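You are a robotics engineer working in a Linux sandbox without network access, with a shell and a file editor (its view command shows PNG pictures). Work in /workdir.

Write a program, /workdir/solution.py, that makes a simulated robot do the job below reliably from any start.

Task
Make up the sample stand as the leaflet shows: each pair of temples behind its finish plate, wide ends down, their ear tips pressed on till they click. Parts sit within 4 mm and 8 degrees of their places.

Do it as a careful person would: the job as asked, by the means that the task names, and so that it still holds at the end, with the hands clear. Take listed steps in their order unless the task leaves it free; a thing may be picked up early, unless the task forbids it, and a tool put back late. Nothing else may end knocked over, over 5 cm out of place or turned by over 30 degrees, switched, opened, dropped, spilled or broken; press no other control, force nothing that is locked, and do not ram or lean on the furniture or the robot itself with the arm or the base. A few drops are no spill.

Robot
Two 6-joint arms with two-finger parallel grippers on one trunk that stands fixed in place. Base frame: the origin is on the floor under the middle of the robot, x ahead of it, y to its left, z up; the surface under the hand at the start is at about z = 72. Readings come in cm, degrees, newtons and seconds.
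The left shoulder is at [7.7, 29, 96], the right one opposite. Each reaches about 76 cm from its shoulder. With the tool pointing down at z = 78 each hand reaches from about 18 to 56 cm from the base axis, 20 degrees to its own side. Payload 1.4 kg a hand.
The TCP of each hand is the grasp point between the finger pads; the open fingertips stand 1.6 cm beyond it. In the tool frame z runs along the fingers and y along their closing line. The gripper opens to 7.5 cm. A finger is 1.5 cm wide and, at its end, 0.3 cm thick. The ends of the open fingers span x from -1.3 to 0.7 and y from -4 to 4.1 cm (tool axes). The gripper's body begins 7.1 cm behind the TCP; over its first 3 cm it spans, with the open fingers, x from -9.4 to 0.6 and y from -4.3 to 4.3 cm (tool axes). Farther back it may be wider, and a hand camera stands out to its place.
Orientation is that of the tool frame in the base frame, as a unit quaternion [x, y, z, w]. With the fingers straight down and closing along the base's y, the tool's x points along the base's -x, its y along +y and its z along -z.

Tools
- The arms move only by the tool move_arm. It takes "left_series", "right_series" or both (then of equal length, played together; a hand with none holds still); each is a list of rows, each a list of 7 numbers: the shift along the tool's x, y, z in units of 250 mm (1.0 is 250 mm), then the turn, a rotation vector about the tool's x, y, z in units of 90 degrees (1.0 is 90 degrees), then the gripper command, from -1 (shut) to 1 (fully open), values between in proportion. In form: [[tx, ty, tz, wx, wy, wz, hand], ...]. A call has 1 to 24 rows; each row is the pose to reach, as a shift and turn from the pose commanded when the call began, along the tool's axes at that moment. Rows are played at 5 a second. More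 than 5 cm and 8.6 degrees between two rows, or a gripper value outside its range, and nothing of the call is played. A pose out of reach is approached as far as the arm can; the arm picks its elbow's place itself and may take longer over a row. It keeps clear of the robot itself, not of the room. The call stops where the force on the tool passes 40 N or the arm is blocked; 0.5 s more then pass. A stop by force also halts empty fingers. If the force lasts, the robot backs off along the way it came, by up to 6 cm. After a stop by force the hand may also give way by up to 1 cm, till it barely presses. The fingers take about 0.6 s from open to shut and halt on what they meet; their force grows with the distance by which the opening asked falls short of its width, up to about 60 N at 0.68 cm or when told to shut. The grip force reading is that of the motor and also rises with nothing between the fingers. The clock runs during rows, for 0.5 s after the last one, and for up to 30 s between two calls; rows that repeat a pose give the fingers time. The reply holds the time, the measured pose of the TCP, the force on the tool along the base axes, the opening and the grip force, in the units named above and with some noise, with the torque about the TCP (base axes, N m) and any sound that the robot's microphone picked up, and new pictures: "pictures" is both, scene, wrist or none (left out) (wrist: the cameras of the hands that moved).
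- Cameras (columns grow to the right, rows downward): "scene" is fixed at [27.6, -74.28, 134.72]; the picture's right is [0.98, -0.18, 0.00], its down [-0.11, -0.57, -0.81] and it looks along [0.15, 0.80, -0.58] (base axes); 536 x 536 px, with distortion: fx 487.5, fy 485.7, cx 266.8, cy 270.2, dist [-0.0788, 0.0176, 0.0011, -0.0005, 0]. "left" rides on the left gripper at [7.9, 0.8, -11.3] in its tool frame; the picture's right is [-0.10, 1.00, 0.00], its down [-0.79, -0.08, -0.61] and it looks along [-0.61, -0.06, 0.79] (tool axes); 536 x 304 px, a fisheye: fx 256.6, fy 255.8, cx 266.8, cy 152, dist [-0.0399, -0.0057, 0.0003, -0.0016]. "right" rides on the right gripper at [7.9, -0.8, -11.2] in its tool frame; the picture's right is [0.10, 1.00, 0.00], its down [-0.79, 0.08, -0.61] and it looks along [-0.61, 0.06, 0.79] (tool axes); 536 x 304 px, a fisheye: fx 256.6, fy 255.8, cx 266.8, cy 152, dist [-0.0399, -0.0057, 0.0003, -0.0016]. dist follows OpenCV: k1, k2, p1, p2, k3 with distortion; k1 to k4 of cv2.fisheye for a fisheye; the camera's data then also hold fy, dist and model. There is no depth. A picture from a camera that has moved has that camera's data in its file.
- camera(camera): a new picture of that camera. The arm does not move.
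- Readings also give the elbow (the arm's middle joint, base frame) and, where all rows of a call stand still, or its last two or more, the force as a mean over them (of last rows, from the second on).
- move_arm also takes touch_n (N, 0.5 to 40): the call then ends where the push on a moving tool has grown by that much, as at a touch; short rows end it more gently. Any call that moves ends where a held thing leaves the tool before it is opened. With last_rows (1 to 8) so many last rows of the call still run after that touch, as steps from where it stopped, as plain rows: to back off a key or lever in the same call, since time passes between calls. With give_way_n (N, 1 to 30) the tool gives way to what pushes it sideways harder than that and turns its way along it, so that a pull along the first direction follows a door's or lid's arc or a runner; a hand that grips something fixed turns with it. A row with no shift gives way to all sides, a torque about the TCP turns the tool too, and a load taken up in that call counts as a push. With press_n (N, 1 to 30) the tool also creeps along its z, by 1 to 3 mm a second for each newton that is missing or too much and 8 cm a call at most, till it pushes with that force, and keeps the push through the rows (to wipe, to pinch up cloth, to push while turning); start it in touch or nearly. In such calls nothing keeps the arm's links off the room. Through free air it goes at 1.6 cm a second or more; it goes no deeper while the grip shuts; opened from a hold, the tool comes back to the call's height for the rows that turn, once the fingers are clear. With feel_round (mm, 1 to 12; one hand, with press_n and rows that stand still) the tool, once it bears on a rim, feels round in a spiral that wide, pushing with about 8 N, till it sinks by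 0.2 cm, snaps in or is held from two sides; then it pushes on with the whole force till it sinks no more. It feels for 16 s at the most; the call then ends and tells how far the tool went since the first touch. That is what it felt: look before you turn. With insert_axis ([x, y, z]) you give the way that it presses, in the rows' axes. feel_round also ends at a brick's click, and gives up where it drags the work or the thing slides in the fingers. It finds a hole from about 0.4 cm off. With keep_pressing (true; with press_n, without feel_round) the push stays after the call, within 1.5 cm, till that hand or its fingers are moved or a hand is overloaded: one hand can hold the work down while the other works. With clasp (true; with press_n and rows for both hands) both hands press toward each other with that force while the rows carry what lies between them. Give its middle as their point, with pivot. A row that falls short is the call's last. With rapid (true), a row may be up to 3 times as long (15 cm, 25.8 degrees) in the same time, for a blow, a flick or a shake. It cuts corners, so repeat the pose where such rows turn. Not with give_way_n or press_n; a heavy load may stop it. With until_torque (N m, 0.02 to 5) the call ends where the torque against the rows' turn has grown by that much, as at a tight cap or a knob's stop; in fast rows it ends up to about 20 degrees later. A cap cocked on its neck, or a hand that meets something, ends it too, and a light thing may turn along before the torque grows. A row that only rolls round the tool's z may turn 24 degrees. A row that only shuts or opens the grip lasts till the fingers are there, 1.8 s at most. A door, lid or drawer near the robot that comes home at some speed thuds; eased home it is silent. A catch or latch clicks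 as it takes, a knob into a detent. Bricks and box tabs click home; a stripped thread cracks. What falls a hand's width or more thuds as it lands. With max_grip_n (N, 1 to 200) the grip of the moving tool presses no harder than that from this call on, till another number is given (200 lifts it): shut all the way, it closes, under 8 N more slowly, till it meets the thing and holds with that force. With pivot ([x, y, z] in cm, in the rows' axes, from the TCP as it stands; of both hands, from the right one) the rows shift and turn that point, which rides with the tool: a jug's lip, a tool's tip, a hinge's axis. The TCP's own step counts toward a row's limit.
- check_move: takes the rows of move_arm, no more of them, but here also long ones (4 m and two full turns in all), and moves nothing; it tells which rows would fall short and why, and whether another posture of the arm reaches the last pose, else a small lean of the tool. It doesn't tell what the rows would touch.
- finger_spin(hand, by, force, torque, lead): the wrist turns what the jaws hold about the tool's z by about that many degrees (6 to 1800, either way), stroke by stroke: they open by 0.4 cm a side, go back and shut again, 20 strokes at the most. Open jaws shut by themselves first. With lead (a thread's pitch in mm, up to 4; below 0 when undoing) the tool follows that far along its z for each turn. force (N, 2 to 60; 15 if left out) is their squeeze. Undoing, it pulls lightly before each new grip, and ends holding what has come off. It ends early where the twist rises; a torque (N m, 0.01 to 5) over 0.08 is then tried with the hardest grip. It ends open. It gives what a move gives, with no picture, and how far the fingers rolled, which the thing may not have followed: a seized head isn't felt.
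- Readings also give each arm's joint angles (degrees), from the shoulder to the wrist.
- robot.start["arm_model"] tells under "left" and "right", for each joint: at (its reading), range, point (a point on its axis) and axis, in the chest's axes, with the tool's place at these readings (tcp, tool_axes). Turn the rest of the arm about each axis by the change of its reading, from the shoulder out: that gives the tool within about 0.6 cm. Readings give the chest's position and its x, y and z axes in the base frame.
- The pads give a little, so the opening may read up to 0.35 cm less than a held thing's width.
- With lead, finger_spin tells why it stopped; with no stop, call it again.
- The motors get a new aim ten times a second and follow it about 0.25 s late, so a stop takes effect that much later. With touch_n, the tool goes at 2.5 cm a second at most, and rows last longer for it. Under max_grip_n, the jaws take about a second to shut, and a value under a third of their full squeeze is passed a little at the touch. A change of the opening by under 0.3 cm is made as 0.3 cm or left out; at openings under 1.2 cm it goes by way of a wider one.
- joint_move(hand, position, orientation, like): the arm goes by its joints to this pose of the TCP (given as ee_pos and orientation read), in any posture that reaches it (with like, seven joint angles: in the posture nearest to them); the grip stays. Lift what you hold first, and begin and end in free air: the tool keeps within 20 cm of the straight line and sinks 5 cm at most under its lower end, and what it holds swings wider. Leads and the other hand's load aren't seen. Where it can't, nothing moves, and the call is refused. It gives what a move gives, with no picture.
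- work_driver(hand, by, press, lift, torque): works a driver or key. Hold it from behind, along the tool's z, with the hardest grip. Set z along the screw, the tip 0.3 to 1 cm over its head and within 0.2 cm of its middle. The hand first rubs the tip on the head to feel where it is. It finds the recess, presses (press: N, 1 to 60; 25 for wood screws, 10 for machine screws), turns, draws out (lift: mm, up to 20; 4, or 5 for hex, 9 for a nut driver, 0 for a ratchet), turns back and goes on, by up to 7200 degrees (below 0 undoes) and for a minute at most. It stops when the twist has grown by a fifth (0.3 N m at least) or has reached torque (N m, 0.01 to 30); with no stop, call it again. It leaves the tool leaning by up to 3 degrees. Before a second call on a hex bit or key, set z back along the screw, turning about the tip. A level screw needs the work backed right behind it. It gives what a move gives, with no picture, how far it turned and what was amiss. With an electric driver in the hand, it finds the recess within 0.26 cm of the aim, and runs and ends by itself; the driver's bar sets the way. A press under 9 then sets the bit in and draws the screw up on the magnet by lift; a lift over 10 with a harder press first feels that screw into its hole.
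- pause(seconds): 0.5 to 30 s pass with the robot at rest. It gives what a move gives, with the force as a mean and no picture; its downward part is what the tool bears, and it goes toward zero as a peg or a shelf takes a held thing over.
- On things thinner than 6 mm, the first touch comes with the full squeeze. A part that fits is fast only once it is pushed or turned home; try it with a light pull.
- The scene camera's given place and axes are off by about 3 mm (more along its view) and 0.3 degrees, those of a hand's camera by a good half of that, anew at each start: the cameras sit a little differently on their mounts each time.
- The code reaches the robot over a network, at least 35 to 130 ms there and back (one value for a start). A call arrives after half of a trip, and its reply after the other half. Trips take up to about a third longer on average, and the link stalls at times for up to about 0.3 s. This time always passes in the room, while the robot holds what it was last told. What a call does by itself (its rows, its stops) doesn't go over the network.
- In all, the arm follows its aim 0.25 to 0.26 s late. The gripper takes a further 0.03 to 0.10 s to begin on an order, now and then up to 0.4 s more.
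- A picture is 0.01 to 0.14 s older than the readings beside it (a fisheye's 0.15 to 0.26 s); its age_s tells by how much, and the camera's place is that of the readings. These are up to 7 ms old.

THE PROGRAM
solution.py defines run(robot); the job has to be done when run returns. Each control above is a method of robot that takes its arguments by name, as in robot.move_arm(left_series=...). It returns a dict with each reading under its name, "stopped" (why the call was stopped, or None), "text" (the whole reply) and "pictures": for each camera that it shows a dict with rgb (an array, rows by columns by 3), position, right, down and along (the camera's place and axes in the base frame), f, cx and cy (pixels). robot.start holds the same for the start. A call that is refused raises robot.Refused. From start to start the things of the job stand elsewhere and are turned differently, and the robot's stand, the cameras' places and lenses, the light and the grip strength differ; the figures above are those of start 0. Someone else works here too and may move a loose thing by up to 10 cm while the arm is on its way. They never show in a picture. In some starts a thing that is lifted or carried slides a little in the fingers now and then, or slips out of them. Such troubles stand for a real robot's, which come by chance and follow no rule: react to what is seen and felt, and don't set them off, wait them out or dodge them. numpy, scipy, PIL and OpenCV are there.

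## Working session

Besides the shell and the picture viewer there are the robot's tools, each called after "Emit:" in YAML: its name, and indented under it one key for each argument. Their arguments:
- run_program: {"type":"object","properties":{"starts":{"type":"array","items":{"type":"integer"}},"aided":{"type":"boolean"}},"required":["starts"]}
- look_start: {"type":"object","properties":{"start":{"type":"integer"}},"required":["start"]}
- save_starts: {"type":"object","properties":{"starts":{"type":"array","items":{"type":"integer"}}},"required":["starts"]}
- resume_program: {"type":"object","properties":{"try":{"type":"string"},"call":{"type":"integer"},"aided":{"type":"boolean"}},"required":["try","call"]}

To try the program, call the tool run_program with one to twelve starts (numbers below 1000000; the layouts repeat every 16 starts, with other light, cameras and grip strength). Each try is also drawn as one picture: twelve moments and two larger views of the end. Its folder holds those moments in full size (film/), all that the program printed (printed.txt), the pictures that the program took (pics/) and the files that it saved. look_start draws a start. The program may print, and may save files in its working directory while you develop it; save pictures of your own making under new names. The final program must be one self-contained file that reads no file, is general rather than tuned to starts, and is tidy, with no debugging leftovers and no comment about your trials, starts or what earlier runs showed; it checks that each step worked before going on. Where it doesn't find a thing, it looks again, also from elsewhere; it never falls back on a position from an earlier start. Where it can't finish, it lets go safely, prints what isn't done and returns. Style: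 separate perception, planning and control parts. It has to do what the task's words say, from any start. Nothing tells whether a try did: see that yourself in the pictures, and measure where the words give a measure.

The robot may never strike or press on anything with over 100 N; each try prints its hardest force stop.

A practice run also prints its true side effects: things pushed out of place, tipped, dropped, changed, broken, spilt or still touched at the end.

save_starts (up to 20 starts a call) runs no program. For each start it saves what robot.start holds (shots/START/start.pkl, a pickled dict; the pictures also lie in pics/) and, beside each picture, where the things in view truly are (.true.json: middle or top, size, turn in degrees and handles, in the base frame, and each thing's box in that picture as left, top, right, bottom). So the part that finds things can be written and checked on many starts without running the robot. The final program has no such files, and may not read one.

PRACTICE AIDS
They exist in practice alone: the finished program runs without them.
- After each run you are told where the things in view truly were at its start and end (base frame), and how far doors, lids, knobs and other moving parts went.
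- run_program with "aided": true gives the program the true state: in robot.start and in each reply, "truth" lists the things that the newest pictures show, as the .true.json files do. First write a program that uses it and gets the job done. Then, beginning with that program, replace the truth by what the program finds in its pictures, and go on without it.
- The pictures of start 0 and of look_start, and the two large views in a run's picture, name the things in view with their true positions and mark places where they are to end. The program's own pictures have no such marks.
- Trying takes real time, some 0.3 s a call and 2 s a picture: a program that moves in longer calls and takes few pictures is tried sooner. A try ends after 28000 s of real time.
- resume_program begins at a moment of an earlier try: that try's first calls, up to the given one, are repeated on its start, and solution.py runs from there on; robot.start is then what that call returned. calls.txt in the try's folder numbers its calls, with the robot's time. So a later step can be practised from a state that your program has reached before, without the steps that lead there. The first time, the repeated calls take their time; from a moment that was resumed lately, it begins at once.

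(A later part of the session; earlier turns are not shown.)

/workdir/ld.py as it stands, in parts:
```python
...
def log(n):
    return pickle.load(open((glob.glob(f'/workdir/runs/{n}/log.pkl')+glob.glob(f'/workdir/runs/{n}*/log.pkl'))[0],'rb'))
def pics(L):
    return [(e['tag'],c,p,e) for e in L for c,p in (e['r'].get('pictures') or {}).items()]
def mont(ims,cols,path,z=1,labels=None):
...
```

```bash
cd /workdir && ls -la . dev runs && cat dev/base.py dev/kin.py
```

```text
.:
total 88
drwxr-xr-x  8 agent agent 4096 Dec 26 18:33 .
drwxr-xr-x 22 root  root  4096 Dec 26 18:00 ..
-rw-r--r--  1 agent agent  940 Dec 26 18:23 an3.py
-rw-r--r--  1 agent agent 1784 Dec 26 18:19 cam0.py
drwxr-xr-x  2 agent agent 4096 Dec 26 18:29 dev
-rw-r--r--  1 agent agent 3840 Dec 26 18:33 feas.py
-rw-r--r--  1 agent agent 1269 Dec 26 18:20 fit1.py
-rw-r--r--  1 agent agent  898 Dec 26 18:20 fit2.py
-rw-r--r--  1 agent agent  419 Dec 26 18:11 kin0.py
-rw-r--r--  1 agent agent 1035 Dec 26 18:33 lay.py
-rw-r--r--  1 agent agent  907 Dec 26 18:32 ld.py
-rw-r--r--  1 agent agent  512 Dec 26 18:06 mont.py
drwxr-xr-x  2 agent agent 4096 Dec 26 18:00 pics
drwxr-xr-x 15 agent agent 4096 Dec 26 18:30 runs
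drwxr-xr-x 25 agent agent 4096 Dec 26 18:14 shots
-rw-r--r--  1 agent agent 5877 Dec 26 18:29 solution.py
drwxr-xr-x  3 agent agent 4096 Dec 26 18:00 start0
-rw-r--r--  1 agent agent  967 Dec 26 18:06 tr.py
-rw-r--r--  1 agent agent 3103 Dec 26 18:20 trk0.py
drwxr-xr-x  2 agent agent 4096 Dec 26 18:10 v

dev:
total 32
drwxr-xr-x 2 agent agent 4096 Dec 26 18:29 .
drwxr-xr-x 8 agent agent 4096 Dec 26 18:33 ..
-rw-r--r-- 1 agent agent 2189 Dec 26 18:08 base.py
-rw-r--r-- 1 agent agent 1302 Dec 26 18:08 e1.py
-rw-r--r-- 1 agent agent 1060 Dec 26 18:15 e2.py
-rw-r--r-- 1 agent agent 1290 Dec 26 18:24 e3.py
-rw-r--r-- 1 agent agent 1488 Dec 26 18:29 e4.py
-rw-r--r-- 1 agent agent 2200 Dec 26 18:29 kin.py

runs:
total 60
drwxr-xr-x 15 agent agent 4096 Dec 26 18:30 .
drwxr-xr-x  8 agent agent 4096 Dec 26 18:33 ..
drwxr-xr-x  3 agent agent 4096 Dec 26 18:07 002_start9
drwxr-xr-x  4 agent agent 4096 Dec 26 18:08 003_start1
drwxr-xr-x  4 agent agent 4096 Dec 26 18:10 004_start1
drwxr-xr-x  4 agent agent 4096 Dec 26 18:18 006_start1
drwxr-xr-x  4 agent agent 4096 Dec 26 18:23 007_start1
drwxr-xr-x  4 agent agent 4096 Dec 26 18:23 007_start17
drwxr-xr-x  4 agent agent 4096 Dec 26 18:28 008_start17
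drwxr-xr-x  4 agent agent 4096 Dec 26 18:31 009_start11
drwxr-xr-x  4 agent agent 4096 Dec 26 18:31 009_start2
drwxr-xr-x  4 agent agent 4096 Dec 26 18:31 009_start22
drwxr-xr-x  4 agent agent 4096 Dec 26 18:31 009_start25
drwxr-xr-x  4 agent agent 4096 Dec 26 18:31 009_start31
drwxr-xr-x  4 agent agent 4096 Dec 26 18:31 009_start8
import numpy as np, pickle, os, sys, time, cv2
from scipy.spatial.transform import Rotation as Rot
np.set_printoptions(precision=2,suppress=True,linewidth=200)
DOWN=np.array([[-1,0,0],[0,1,0],[0,0,-1.]])
def rz(a): return Rot.from_euler('z',a,degrees=True).as_matrix()
def ry(a): return Rot.from_euler('y',a,degrees=True).as_matrix()
def rx(a): return Rot.from_euler('x',a,degrees=True).as_matrix()
def toolR(yaw,pitch=0): # pitch>0: fingers point forward
    return rz(yaw)@ry(-pitch)@DOWN
LOG=[]
def save():
    pickle.dump(LOG,open('log.pkl','wb'))
class Arm:
    def __init__(s,robot,side):
        s.robot=robot;s.side=side;s.take(robot.start);s.cp=s.p.copy();s.cR=s.R.copy();s.g=1.
    def take(s,r):
        s.r=r;s.p=np.array(r[s.side+'_ee_pos']);s.R=Rot.from_quat(r[s.side+'_orientation']).as_matrix()
    def rows(s,p,R,g,step=4.5,ang=8):
        dp=s.cR.T@(np.array(p)-s.cp);w=Rot.from_matrix(s.cR.T@R).as_rotvec(degrees=True)
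        n=max(1,int(np.ceil(max(np.linalg.norm(dp)/step,np.linalg.norm(w)/ang))))
        return n,dp,w
    def go(s,p,R=None,g=None,step=4.5,ang=8,hold=0,tag='',**kw):
        R=s.cR if R is None else R; g=s.g if g is None else g
        while True:
            n,dp,w=s.rows(p,R,g,step,ang);m=min(n,24-hold)
            rows=[list(dp*(i+1)/n/25)+list(w*(i+1)/n/90)+[g] for i in range(m)]
            if m==n: rows+=[rows[-1]]*hold
            rows=[[float(x) for x in r] for r in rows]
            r=s.robot.move_arm(**{s.side+'_series':rows},**(kw if m==n else {}))
            s.cp=s.cp+s.cR@dp*m/n;s.cR=s.cR@Rot.from_rotvec(w*m/n,degrees=True).as_matrix();s.g=g
            s.take(r);LOG.append(dict(tag=tag,side=s.side,cp=s.cp.copy(),cR=s.cR.copy(),r=r))
            print(tag,s.side,'cmd',s.cp,'err',s.p-s.cp,'rot',Rot.from_matrix(s.R@s.cR.T).as_rotvec(degrees=True),'F',r[s.side+'_wrist_force'],'w',r[s.side+'_grip_width'],'t',r['clock'],r['stopped'])
            if m==n or r['stopped']: return r
    def pic(s,tag,cam=None):
        r=s.robot.camera(camera=cam or s.side);r={**s.r,**r};LOG.append(dict(tag=tag,side=s.side,cp=s.cp.copy(),cR=s.cR.copy(),r=r));return r
def find(r,name):
    return [t for t in r['truth'] if name in t['name']]
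import numpy as np
from scipy.spatial.transform import Rotation as Rot
def _r(axis,a):
    c,s=np.cos(np.radians(a)),np.sin(np.radians(a))
    return np.array({0:[[1,0,0],[0,c,-s],[0,s,c]],1:[[c,0,s],[0,1,0],[-s,0,c]],2:[[c,-s,0],[s,c,0],[0,0,1]]}[axis],float)
SG={'left':-1,'right':1}
D0=np.diag([-1.,1,-1])
def frames(side,q):
    s=SG[side];b=np.array([6,-30.*s,96])
    R1=_r(2,s*q[0]);p2=b+R1@[2,0,0]
    R2=R1@_r(1,q[1]);p3=p2+R2@[0,0,26.4]
    R3=R2@_r(1,q[2]-90);p4=p3+R3@[24.5,0,6]
    R4=R3@_r(1,q[3]-90);w=p4+R4@[0,0,-7.4]
    R5=R4@_r(0,-s*(q[4]-90));R6=R5@_r(2,-s*q[5])
    p=w+R6@[-4.4,0,-16.63]
    return p,R6@D0,[b,p2,p3,p4,w,w],[s*R1[:,2],R1[:,1],R1[:,1],R1[:,1],-s*R4[:,0],-s*R5[:,2]]
def fk(side,q): return frames(side,q)[:2]
def jac(side,q):
    p,R,P,A=frames(side,q)
    return np.array([np.r_[np.cross(a,p-c),a] for c,a in zip(P,A)]).T   # cm/rad
def ik(side,p,R):
    s=SG[side];b=np.array([6,-30.*s,96]);R6=R@D0
    w=p-R6@[-4.4,0,-16.63]-b
    az=np.degrees(np.arctan2(w[1],w[0]));R1=_r(2,az);M=R1.T@R6
    ph=np.degrees(np.arctan2(M[0,2],M[2,2]));a5=np.degrees(np.arcsin(-M[1,2]));a6=np.degrees(np.arctan2(M[1,0],M[1,1]))
    v=R1.T@w+_r(1,ph)@[0,0,7.4]-[2,0,0]
    l1,l2=26.4,np.hypot(24.5,6);d=np.hypot(v[0],v[2]);c=(d*d-l1*l1-l2*l2)/(2*l1*l2)
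    if abs(c)>1: return None
    e=np.arccos(c);q2=np.degrees(np.arctan2(v[0],v[2])-np.arctan2(l2*np.sin(e),l1+l2*c))
    q3=np.degrees(e+np.arctan2(6,24.5))
    return np.array([s*az,q2,q3,ph-q2-q3+180,90-s*a5,-s*a6])
def q6(r,side):
    q=r[side+'_joint angles'];return np.array([q[0],q[1],*q[3:]])
LIM=np.array([[-148,173],[-88,118],[2,175],[-88,88],[2,178],[-118,118.]])
def ok(q,m=3): return q is not None and (q>LIM[:,0]+m).all() and (q<LIM[:,1]-m).all() and q[2]>28
def viewpose(side,target,dist,off=12,daz=0,p0=0):
    "tool pose so that the camera sees target 'off' degrees above its axis"
    b=np.array([6,-30.*SG[side]]);az=np.degrees(np.arctan2(*(np.array(target[:2])-b)[::-1]))+daz
    for pitch in range(p0,80,3):
        R=_r(2,az)@_r(1,-pitch)@D0;a=np.radians(37.6-off)
        d=R@np.array([-np.sin(a),0,np.cos(a)]);p=np.array(target)-dist*d-R@np.array([7.9,0,-11.3])
        if ok(ik(side,p,R)): return p,R
```

```bash
cd /workdir && cat feas.py lay.py tr.py ld.py cam0.py
```

```text
import sys;sys.path.insert(0,'dev')
from kin import *
from kin import _r
from lay import *
from scipy.spatial import ConvexHull
def hull(P):
    return np.unique(ConvexHull(P).equations.round(5),axis=0)
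def box(x0,x1,y0,y1,z0,z1): return [(x,y,z) for x in(x0,x1) for y in(y0,y1) for z in(z0,z1)]
def grip(g):
    H=[]
    for s in(1,-1):
        def ring(x0,z,t): return [(x,s*(g/2+y),z) for x in(x0,.6) for y in(0,t)]
        H+=[ring(-.6,1.6,.3)+ring(-3.3,-1,.6),ring(-3.3,-1,.6)+ring(-5.4,-3,1.3),ring(-5.4,-3,1.3)+ring(-9.8,-4.6,1.9)+ring(-9.8,-6,2.2)]
    H+=[box(-10,.6,-4.3,4.3,-8.3,-6),box(-7.4,-1.4,-3,3,-24,-8),box(6.4,9.6,-2.4,2.4,-13.5,-9.8),box(-2,7,-1.5,1.5,-13,-11)]
    return [hull(np.array(h)) for h in H],np.vstack(H)
G={g:grip(g) for g in(2.,2.4,2.8,5.2)}
def W(pose,P): return np.array(P,float)@_r(2,pose[2]).T+[pose[0],pose[1],72]
def slab(hx,y0,y1,z): return [(x,y,z) for x in np.linspace(-hx,hx,int(2*hx)+1) for y in np.linspace(y0,y1,int(y1-y0)+1)]
def rod(x,y,z0,z1): return [(x,y,z) for z in np.linspace(z0,z1,int((z1-z0)*2)+1)]
def clear(p,R,g,O):
    H,V=G[g];X=(O[0]-p)@R
    d=np.min([(X@h[:,:3].T+h[:,3]).max(1) for h in H],0)-O[1]
    return min(d.min(),(V@R.T+p)[:,2].min()-72)
def obst(lay,kind,i):
    P=[];r=[]
    def add(pose,Q,rad): P.append(W(pose,Q));r.append(np.full(len(Q),rad))
    add(lay['stand'],slab(14.6,0,5.2,3.8)+slab(14.6,-5.2,0,2.8),0);add(lay['temple'],slab(7,-4,4,3.8),0);add(lay['tip'],slab(7,-4,4,2.8),0);add(lay['plate'],slab(6,-4,4,2.6),0)
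    for k,(n,x,y) in enumerate(TEM):
        if kind=='temple' and k!=i and (k>=4 or i<4): add(lay['temple'],rod(x,y,4,11.6),.2)
        if kind!='temple' or (k!=i and (k<4 or i>=4)): add(lay['stand'],rod(SX[k],2.6,4,11.6),.2) if not(kind=='tip' and k==i) else 0
    for k,(n,x,y) in enumerate(TIP):
        if kind=='temple' or(kind=='tip' and k!=i and (k>=4 or i<4)): add(lay['tip'],rod(x,y,3,6.4),.5)
        if kind=='plate' or(kind=='tip' and k!=i and(k<4 or i>=4)): add(lay['stand'],rod(SX[k],2.6,9,13.6),.5)
    for k,(n,x,y) in enumerate(PLA):
        if kind!='plate' or k!=i:
            add(lay['plate'],[(x+u,y,4.4) for u in np.linspace(-2,2,9)],.15)
            if kind=='plate': add(lay['stand'],[(PX[k]+u,-2.6,4.6) for u in np.linspace(-2,2,9)],.15)
    return np.vstack(P),np.concatenate(r)
SX=[-12.4,-9.2,-5.2,-2,2,5.2,9.2,12.4];PX=[-10.8,-3.6,3.6,10.8]
def options(lay,kind,i):
    n,x,y={'temple':TEM,'tip':TIP,'plate':PLA}[kind][i];O=obst(lay,kind,i);out=[]
    z0,z1,lift={'temple':(9.7,9.7,4),'tip':(5.6,12.8,4),'plate':(4.8,4.9,3)}[kind]
    a=W(lay[kind],[x,y,z0]);b=W(lay['stand'],[PX[i],-2.6,z1] if kind=='plate' else [SX[i],2.6,z1])
    for side in SG:
      for cl in(90,0):
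        g={'temple':2.,'tip':2.4,'plate':5.2 if cl else 2.}[kind]
        for pitch in range(-30,80,5):
            res=[]
            for p,yaw in((a,lay[kind][2]),(b,lay['stand'][2])):
                rr=[]
                for sg in(0,180):
                    R=_r(2,yaw+cl+sg)@_r(1,-pitch)@D0
                    if ok(ik(side,p,R),4) and ok(ik(side,p+[0,0,lift],R),4) and clear(p,R,g,O)>.35: rr.append(sg)
                res.append(rr)
            if kind=='plate' and set(res[0])&set(res[1]): out.append((abs(pitch),side[0],'e' if cl else 'f',pitch))
            elif res[0] and res[1]: out.append((abs(pitch)+100*(kind=='plate'),side[0],('e' if cl else 'f')+'*'*(kind=='plate'),pitch))
    return sorted(out)
if __name__=='__main__':
  for s in range(16):
    lay=layout(s);print(s,lay['stand'])
    for kind,n in(('temple',8),('tip',8),('plate',4)):
        o=[options(lay,kind,i) for i in range(n)]
        def f(x):
            seen={}
            for _,sd,c,p in x: seen.setdefault(sd+c,p)
            return ','.join(f'{k}{v}' for k,v in list(seen.items())[:2]) or '--'
        print('   ',kind,' | '.join(f(x) for x in o))
from tr import *
TEM=[('gold',-1.6,2),('gold',1.6,-2),('nickel',-4.8,-2),('nickel',4.8,2),('copper',4.8,-2),('copper',-4.8,2),('black',1.6,2),('black',-1.6,-2)]
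TIP=[('brown',-1.6,-2),('brown',1.6,2),('blue',-4.8,2),('blue',4.8,-2),('green',-4.8,-2),('green',-1.6,2),('red',1.6,-2),('red',4.8,2)]
PLA=[('gold',-2.7,2),('nickel',-2.7,-2),('copper',2.7,2),('black',2.7,-2)]
def layout(s):
    T=truth(s%16);out={}
    t=[t for t in T if 'stand' in t['name']][0];out['stand']=(*t['centre'][:2],t['yaw'])
    for k,tab in(('temple',TEM),('tip',TIP),('plate',PLA)):
        L=[t for t in T if k in t['name']];a=np.radians(L[0]['yaw']);R=np.array([[np.cos(a),-np.sin(a)],[np.sin(a),np.cos(a)]])
        C=[[np.array(t['centre'][:2])-R@[x,y] for n,x,y in tab if n in t['name']] for t in L]
        best=min((c for cc in C for c in cc),key=lambda c:sum(min(np.linalg.norm(c-d) for d in cc) for cc in C))
        c=np.mean([min(cc,key=lambda d:np.linalg.norm(best-d)) for cc in C],0);out[k]=(float(c[0]),float(c[1]),L[0]['yaw'])
    return out
import json,pickle,numpy as np
def truth(s):
    T={}
    for c in('scene','left','right'):
        for t in json.load(open(f'shots/{s}/pics/000_{c}.true.json'))['things']:
            T[(t['name'],tuple(t['centre']))]=t
    return list(T.values())
if __name__=='__main__':
  for s in range(16):
    d=pickle.load(open(f'shots/{s}/start.pkl','rb'))
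    print('---',s,'L',d['left_ee_pos'],'R',d['right_ee_pos'],'scene',d['pictures']['scene']['position'],d['pictures']['scene']['f'],d['pictures']['left']['f'],d['pictures']['right']['f'],d['chest position'],d['chest axes'][0])
    T=truth(s)
    for k in('stand','plate','temple','tip'):
        L=[t for t in T if k in t['name']]
        if L: print(' ',k,len(L),np.mean([t['centre'] for t in L],0).round(1),set(t['yaw'] for t in L),set(tuple(t['size']) for t in L), set(t['name'].split()[0] for t in L))
    print('  other',[t['name'] for t in T if not any(k in t['name'] for k in('stand','plate','temple','tip'))])
import pickle,numpy as np,cv2,glob
np.set_printoptions(precision=2,suppress=True,linewidth=200)
def log(n):
    return pickle.load(open((glob.glob(f'/workdir/runs/{n}/log.pkl')+glob.glob(f'/workdir/runs/{n}*/log.pkl'))[0],'rb'))
def pics(L):
    return [(e['tag'],c,p,e) for e in L for c,p in (e['r'].get('pictures') or {}).items()]
def mont(ims,cols,path,z=1,labels=None):
    ims=[cv2.resize(i,None,fx=z,fy=z,interpolation=cv2.INTER_CUBIC) if z!=1 else i.copy() for i in ims]
    if labels:
        for i,l in zip(ims,labels): cv2.putText(i,str(l),(4,16),0,0.55,(255,255,0),1,cv2.LINE_AA)
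    h=max(i.shape[0] for i in ims);w=max(i.shape[1] for i in ims)
    ims=[np.pad(i,((0,h-i.shape[0]),(0,w-i.shape[1]),(0,0))) for i in ims]
    while len(ims)%cols: ims.append(np.zeros_like(ims[0]))
    cv2.imwrite('/workdir/v/'+path,np.vstack([np.hstack(ims[i:i+cols]) for i in range(0,len(ims),cols)])[...,::-1])
import numpy as np,cv2
from scipy.spatial.transform import Rotation as Rot
class Cam:
    def __init__(s,p):
        s.img=p['rgb'];s.c=np.array(p['position'],float);R=np.c_[p['right'],p['down'],p['along']];u,_,v=np.linalg.svd(R);s.R=u@v
        s.f=np.array([p['f'],p['fy']]);s.pp=np.array([p['cx'],p['cy']]);s.d=np.array(p['dist']);s.fish=p['model']=='fisheye'
    def proj(s,P,c=None,R=None):
        X=(np.asarray(P,float)-(s.c if c is None else c))@(s.R if R is None else R);k=s.d
        if s.fish:
            r=np.hypot(X[...,0],X[...,1])+1e-12;t=np.arctan2(r,X[...,2]);t2=t*t
            return X[...,:2]*(t*(1+t2*(k[0]+t2*(k[1]+t2*(k[2]+t2*k[3]))))/r)[...,None]*s.f+s.pp
        x,y=X[...,0]/X[...,2],X[...,1]/X[...,2];r=x*x+y*y;g=1+r*(k[0]+r*(k[1]+r*k[4]))
        return np.stack([x*g+2*k[2]*x*y+k[3]*(r+2*x*x),y*g+k[2]*(r+2*y*y)+2*k[3]*x*y],-1)*s.f+s.pp
    def ray(s,uv):
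        m=(np.asarray(uv,float)-s.pp)/s.f;k=s.d;td=np.linalg.norm(m,axis=-1)+1e-12;t=td.copy()
        for _ in range(8):
            t2=t*t;t=td/((1+t2*(k[0]+t2*(k[1]+t2*(k[2]+t2*k[3])))) if s.fish else (1+t2*(k[0]+t2*k[1])))
        if not s.fish: t=np.arctan(t)
        return np.concatenate([m*(np.sin(t)/td)[...,None],np.cos(t)[...,None]],-1)@s.R.T
def Rz(a): return Rot.from_euler('z',a,degrees=True).as_matrix()
def boxedges(lo,hi):
    E=[]
    for a in range(3):
        b,c=[(1,2),(0,2),(0,1)][a]
        for i in(0,1):
            for j in(0,1):
                p=np.zeros((2,3));p[0,a]=lo[a];p[1,a]=hi[a];p[:,b]=(lo,hi)[i][b];p[:,c]=(lo,hi)[j][c];E.append(p)
    return E
def draw(im,cam,E,z,col=(0,255,0),**kw):
    for e in E:
        P=e[0]+np.linspace(0,1,20)[:,None]*(e[1]-e[0])
        cv2.polylines(im,[((cam.proj(P,**kw)+.5)*z*16-8).astype(np.int32)],False,col,1,cv2.LINE_AA,4)
```

View /workdir/start0/pics/000_scene.png

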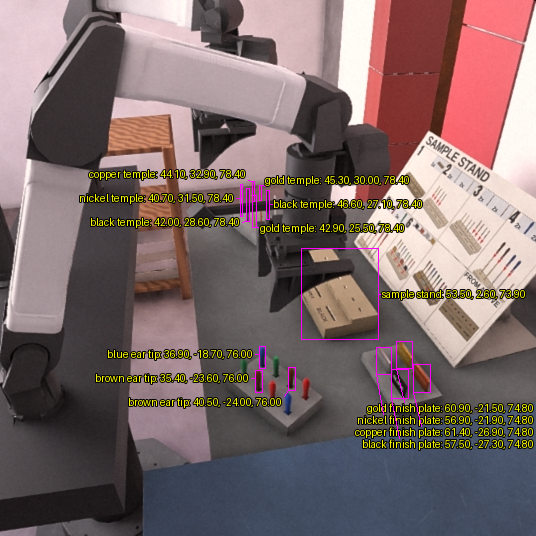

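```bash
cd /workdir && ls -lt v | head -40; cat trk0.py; python3 -c "
from ld import *
L=log('004_start1')
for i,(t,c,p,e) in enumerate(pics(L)): print(i,t,c)
L=log('009_start2')
for i,(t,c,p,e) in enumerate(pics(L)): print(i,t,c)
"; cat dev/e4.py; cat shots/0/pics/000_scene.true.json | head -50
```

```text
total 21904
-rw-r--r-- 1 agent agent 2860266 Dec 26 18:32 a.png
-rw-r--r-- 1 agent agent  769765 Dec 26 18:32 b.png
-rw-r--r-- 1 agent agent 3949802 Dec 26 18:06 scenes.png
-rw-r--r-- 1 agent agent 1658056 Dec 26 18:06 s0big.png
-rw-r--r-- 1 agent agent 3346808 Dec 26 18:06 scene_12.png
-rw-r--r-- 1 agent agent 3550106 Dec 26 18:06 scene_8.png
-rw-r--r-- 1 agent agent 3084748 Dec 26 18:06 scene_4.png
-rw-r--r-- 1 agent agent 3194432 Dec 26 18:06 scene_0.png
from cam0 import *
from scipy.optimize import least_squares
def prism(profile,x0,x1):
    "edges (p0,p1,n1,n2) of a y-z profile (ccw) drawn along x"
    P=np.array(profile,float);n=len(P);E=[]
    N=[np.array([0,(P[(i+1)%n]-P[i])[1],-(P[(i+1)%n]-P[i])[0]]) for i in range(n)];N=[v/np.linalg.norm(v) for v in N]
    for i in range(n):
        a,b=P[i],P[(i+1)%n]
        E.append((np.r_[x0,a],np.r_[x1,a],N[i-1],N[i]))
        E.append((np.r_[x0,a],np.r_[x0,b],np.array([-1.,0,0]),N[i]))
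        E.append((np.r_[x1,a],np.r_[x1,b],np.array([1.,0,0]),N[i]))
    return E
def stand_edges(ys=0.,h1=2.8,L=14.6,W=5.2,H=3.8): return prism([(-W,0),(W,0),(W,H),(ys,H),(ys,h1),(-W,h1)],-L,L)
def samples(E,step=.4,counts=None):
    out=[];cn=[]
    for k,(a,b,n1,n2) in enumerate(E):
        l=np.linalg.norm(b-a);m=counts[k] if counts else max(1,int(l/step));cn.append(m)
        for t in (np.arange(m)+.5)/m: out.append(np.r_[a+t*(b-a),(b-a)/l,n1,n2,k])
    out=np.array(out);return out[:,:3],out[:,3:6],out[:,6:9],out[:,9:12],out[:,12].astype(int),cn
def search(F,uv,n,r,sign):
    s=np.arange(-r-1,r+1.01,.5);t=np.c_[-n[:,1],n[:,0]]
    pr=0
    for o in(-1,0,1):
        g=(uv[:,None]+s[None,:,None]*n[:,None]+o*t[:,None]).astype(np.float32)
        pr=pr+cv2.remap(F,g[...,0],g[...,1],cv2.INTER_CUBIC,borderMode=cv2.BORDER_REPLICATE)/3
    d=(pr[:,2:]-pr[:,:-2]);d=np.where(sign[:,None]==0,np.abs(d),d*sign[:,None]);s=s[1:-1]
    k=np.argmax((d*np.exp(-.5*(s/r)**2))[:,1:-1],1)+1;i=np.arange(len(k))
    a,b,c=d[i,k-1],d[i,k],d[i,k+1]
    return s[k]+.5*np.clip((a-c)/(2*(a-2*b+c)-1e-9),-1,1),b*(b>=a)*(b>=c)
def finger_mask(img):
    return cv2.dilate((cv2.GaussianBlur(img.max(2),(0,0),1)<12).astype(np.uint8),np.ones((7,7)))
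def track(cam,c,R,E,ranges=(25,15,8,4,2,2),crease=False):
    "c,R camera in body frame"
    f=cam.img.astype(np.float32);F=cv2.GaussianBlur(f[...,0]-f[...,2],(0,0),.7);Y=cv2.GaussianBlur(f.mean(2),(0,0),.5)
    P,T,N1,N2,K,_=samples(E);c0,R0=c.copy(),R.copy();bad=finger_mask(cam.img)
    for r in ranges:
        v1=((c-P)*N1).sum(1)>0;v2=((c-P)*N2).sum(1)>0
        uv=cam.proj(P,c,R);t=cam.proj(P+.01*T,c,R)-uv;t/=np.linalg.norm(t,axis=1)[:,None];n=np.c_[-t[:,1],t[:,0]]
        o=cam.proj(P+.01*(N1+N2),c,R)-uv;n*=np.sign((o*n).sum(1))[:,None]
        ok=(uv[:,0]>3)&(uv[:,0]<532)&(uv[:,1]>3)&(uv[:,1]<300)
        ok[ok]&=bad[uv[ok,1].astype(int),uv[ok,0].astype(int)]==0
        sil=ok&(v1!=v2);idx=np.where(sil)[0]
        d,st=search(F,uv[idx],n[idx],r,-np.ones(len(idx)));g=st>5;idx=idx[g];d=d[g]
        if crease and r<=4:
            i2=np.where(ok&v1&v2)[0];d2,st=search(Y,uv[i2],n[i2],r,np.zeros(len(i2)));g=st>4
            idx=np.r_[idx,i2[g]];d=np.r_[d,d2[g]]
        tg=uv[idx]+d[:,None]*n[idx];nn=n[idx]
        def res(x):
            cc=c+x[:3];RR=Rot.from_rotvec(x[3:]).as_matrix()@R
            return np.r_[((cam.proj(P[idx],cc,RR)-tg)*nn).sum(1),(cc-c0)*r/6,Rot.from_matrix(RR@R0.T).as_rotvec()*r]
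        s=least_squares(res,np.zeros(6),loss='cauchy',f_scale=r/6);c=c+s.x[:3];R=Rot.from_rotvec(s.x[3:]).as_matrix()@R
    return c,R,idx,tg,nn,s.fun[:-6]
0 temples left
1 temples2 left
2 temples3 left
3 stand1 left
4 stand2 left
5 stand3 left
6 leaf1 left
7 leaf2 left
8 leaf3 left
9 tips1 right
10 tips2 right
11 plates1 right
12 plates2 right
13 stand4 right
0 scene scene
1 temple left
2 temple left
3 temple left
4 stand left
5 stand left
6 stand right
7 tip right
8 tip right
9 tip right
10 plate right
11 plate right
12 plate right
13 grip right
14 grip right
15 grip right
16 grip right
def run(robot):
    L=Arm(robot,'left');R=Arm(robot,'right');T=robot.start['truth']
    import io,contextlib
    def jm(A,p,Rr):
        r=robot.joint_move(hand=A.side,position=[float(x) for x in p],orientation=[float(x) for x in Rot.from_matrix(Rr).as_quat()])
        A.cp,A.cR=np.array(p,float),Rr;A.take(r);LOG.append(dict(tag='jm',side=A.side,cp=A.cp.copy(),cR=A.cR.copy(),r=r))
    def look(A,t,tag,*a,**k):
        A.go(*viewpose(A.side,t,*a,**k),hold=3,tag=tag,pictures='wrist')
    mean=lambda n:np.mean([t['centre'] for t in T if n in t['name']],0)
    try:
      with contextlib.redirect_stdout(io.StringIO()):
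        jm(L,[28,52,98],toolR(45));jm(R,[28,-52,98],toolR(-45));L.pic('scene','scene')
        look(L,mean('temple'),'temple',34);look(L,mean('temple'),'temple',27,daz=20);look(L,mean('temple'),'temple',26,daz=-20,p0=21)
        look(L,mean('stand'),'stand',36);look(L,mean('stand'),'stand',28,p0=12)
        L.go([28,52,98],toolR(45))
        look(R,mean('stand'),'stand',32)
        look(R,mean('tip'),'tip',32);look(R,mean('tip'),'tip',23,daz=20);look(R,mean('tip'),'tip',22,daz=-20,p0=21)
        look(R,mean('plate'),'plate',32);look(R,mean('plate'),'plate',23,daz=20);look(R,mean('plate'),'plate',22,daz=-20,p0=30)
        R.go([36,-22,100],toolR(0,20))
        R.go([38,-13,102],toolR(70,45),hold=3)
        for g in (1,-1):
          for yaw in (0,-90):
            L.go([38,9,99],toolR(yaw),g=g,hold=4);R.pic('grip');LOG[-1]['left']=L.r
    finally: save()
{"time_s": 0.0, "things": [{"name": "sample stand", "centre": [53.5, 2.6, 73.9], "size": [29.2, 10.4, 3.8], "yaw": -85.0, "tilt": 0, "foot_top_z": [72.0, 75.8], "box": [301, 248, 378, 339]}, {"name": "gold finish plate", "centre": [60.9, -21.5, 74.8], "size": [4.0, 0.3, 3.2], "yaw": -84.0, "tilt": 0, "foot_top_z": [73.2, 76.4], "box": [396, 341, 412, 368]}, {"name": "gold temple", "centre": [45.3, 30.0, 78.4], "size": [0.6, 0.2, 10.4], "yaw": -67.0, "tilt": 2, "foot_top_z": [73.2, 83.6], "box": [259, 185, 261, 200]}, {"name": "gold temple", "centre": [42.9, 25.5, 78.4], "size": [0.6, 0.2, 10.4], "yaw": -67.0, "tilt": 2, "foot_top_z": [73.2, 83.6], "box": [252, 195, 256, 227]}, {"name": "nickel finish plate", "centre": [56.9, -21.9, 74.8], "size": [4.0, 0.3, 3.2], "yaw": -84.0, "tilt": 0, "foot_top_z": [73.2, 76.4], "box": [376, 347, 391, 374]}, {"name": "nickel temple", "centre": [40.7, 31.5, 78.4], "size": [0.6, 0.2, 10.4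], "yaw": -67.0, "tilt": 2, "foot_top_z": [73.2, 83.6], "box": [240, 184, 242, 216]}, {"name": "nickel temple", "centre": [47.8, 24.1, 78.4], "size": [0.6, 0.2, 10.4], "yaw": -67.0, "tilt": 2, "foot_top_z": [73.2, 83.6]}, {"name": "copper finish plate", "centre": [61.4, -26.9, 74.8], "size": [4.0, 0.3, 3.2], "yaw": -84.0, "tilt": 0, "foot_top_z": [73.2, 76.4], "box": [413, 364, 430, 392]}, {"name": "copper temple", "centre": [44.1, 22.5, 78.4], "size": [0.6, 0.2, 10.4], "yaw": -67.0, "tilt": 2, "foot_top_z": [73.2, 83.6]}, {"name": "copper temple", "centre": [44.1, 32.9, 78.4], "size": [0.6, 0.2, 10.4], "yaw": -67.0, "tilt": 2, "foot_top_z": [73.2, 83.6], "box": [252, 181, 254, 201]}, {"name": "black finish plate", "centre": [57.5, -27.3, 74.8], "size": [4.0, 0.3, 3.2], "yaw": -84.0, "tilt": 0, "foot_top_z": [73.2, 76.4], "box": [391, 369, 408, 398]}, {"name": "black temple", "centre": [46.6, 27.1, 78.4], "size": [0.6, 0.2, 10.4], "yaw": -67.0, "tilt": 2, "foot_top_z": [73.2, 83.6], "box": [266, 190, 269, 219]}, {"name": "black temple", "centre": [42.0, 28.6, 78.4], "size": [0.6, 0.2, 10.4], "yaw": -67.0, "tilt": 2, "foot_top_z": [73.2, 83.6], "box": [246, 188, 249, 221]}, {"name": "brown ear tip", "centre": [35.4, -23.6, 76.0], "size": [1.0, 0.7, 5.6], "yaw": -56.0, "tilt": 0, "foot_top_z": [73.2, 78.8], "box": [255, 370, 262, 392]}, {"name": "brown ear tip", "centre": [40.5, -24.0, 76.0], "size": [1.0, 0.7, 5.6], "yaw": -56.0, "tilt": 0, "foot_top_z": [73.2, 78.8], "box": [288, 367, 295, 390]}, {"name": "blue ear tip", "centre": [36.9, -18.7, 76.0], "size": [1.0, 0.7, 5.6], "yaw": -56.0, "tilt": 0, "foot_top_z": [73.2, 78.8], "box": [259, 346, 265, 368]}]}
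```

```bash
cd /workdir && python3 -c "
from ld import *
P=pics(log('004_start1'))
mont([P[i][2]['rgb'][::-1,::-1] for i in (6,7,8,2,5,10,12,13)],2,'a.png',1.7)
"
```

```text
(no output)
```

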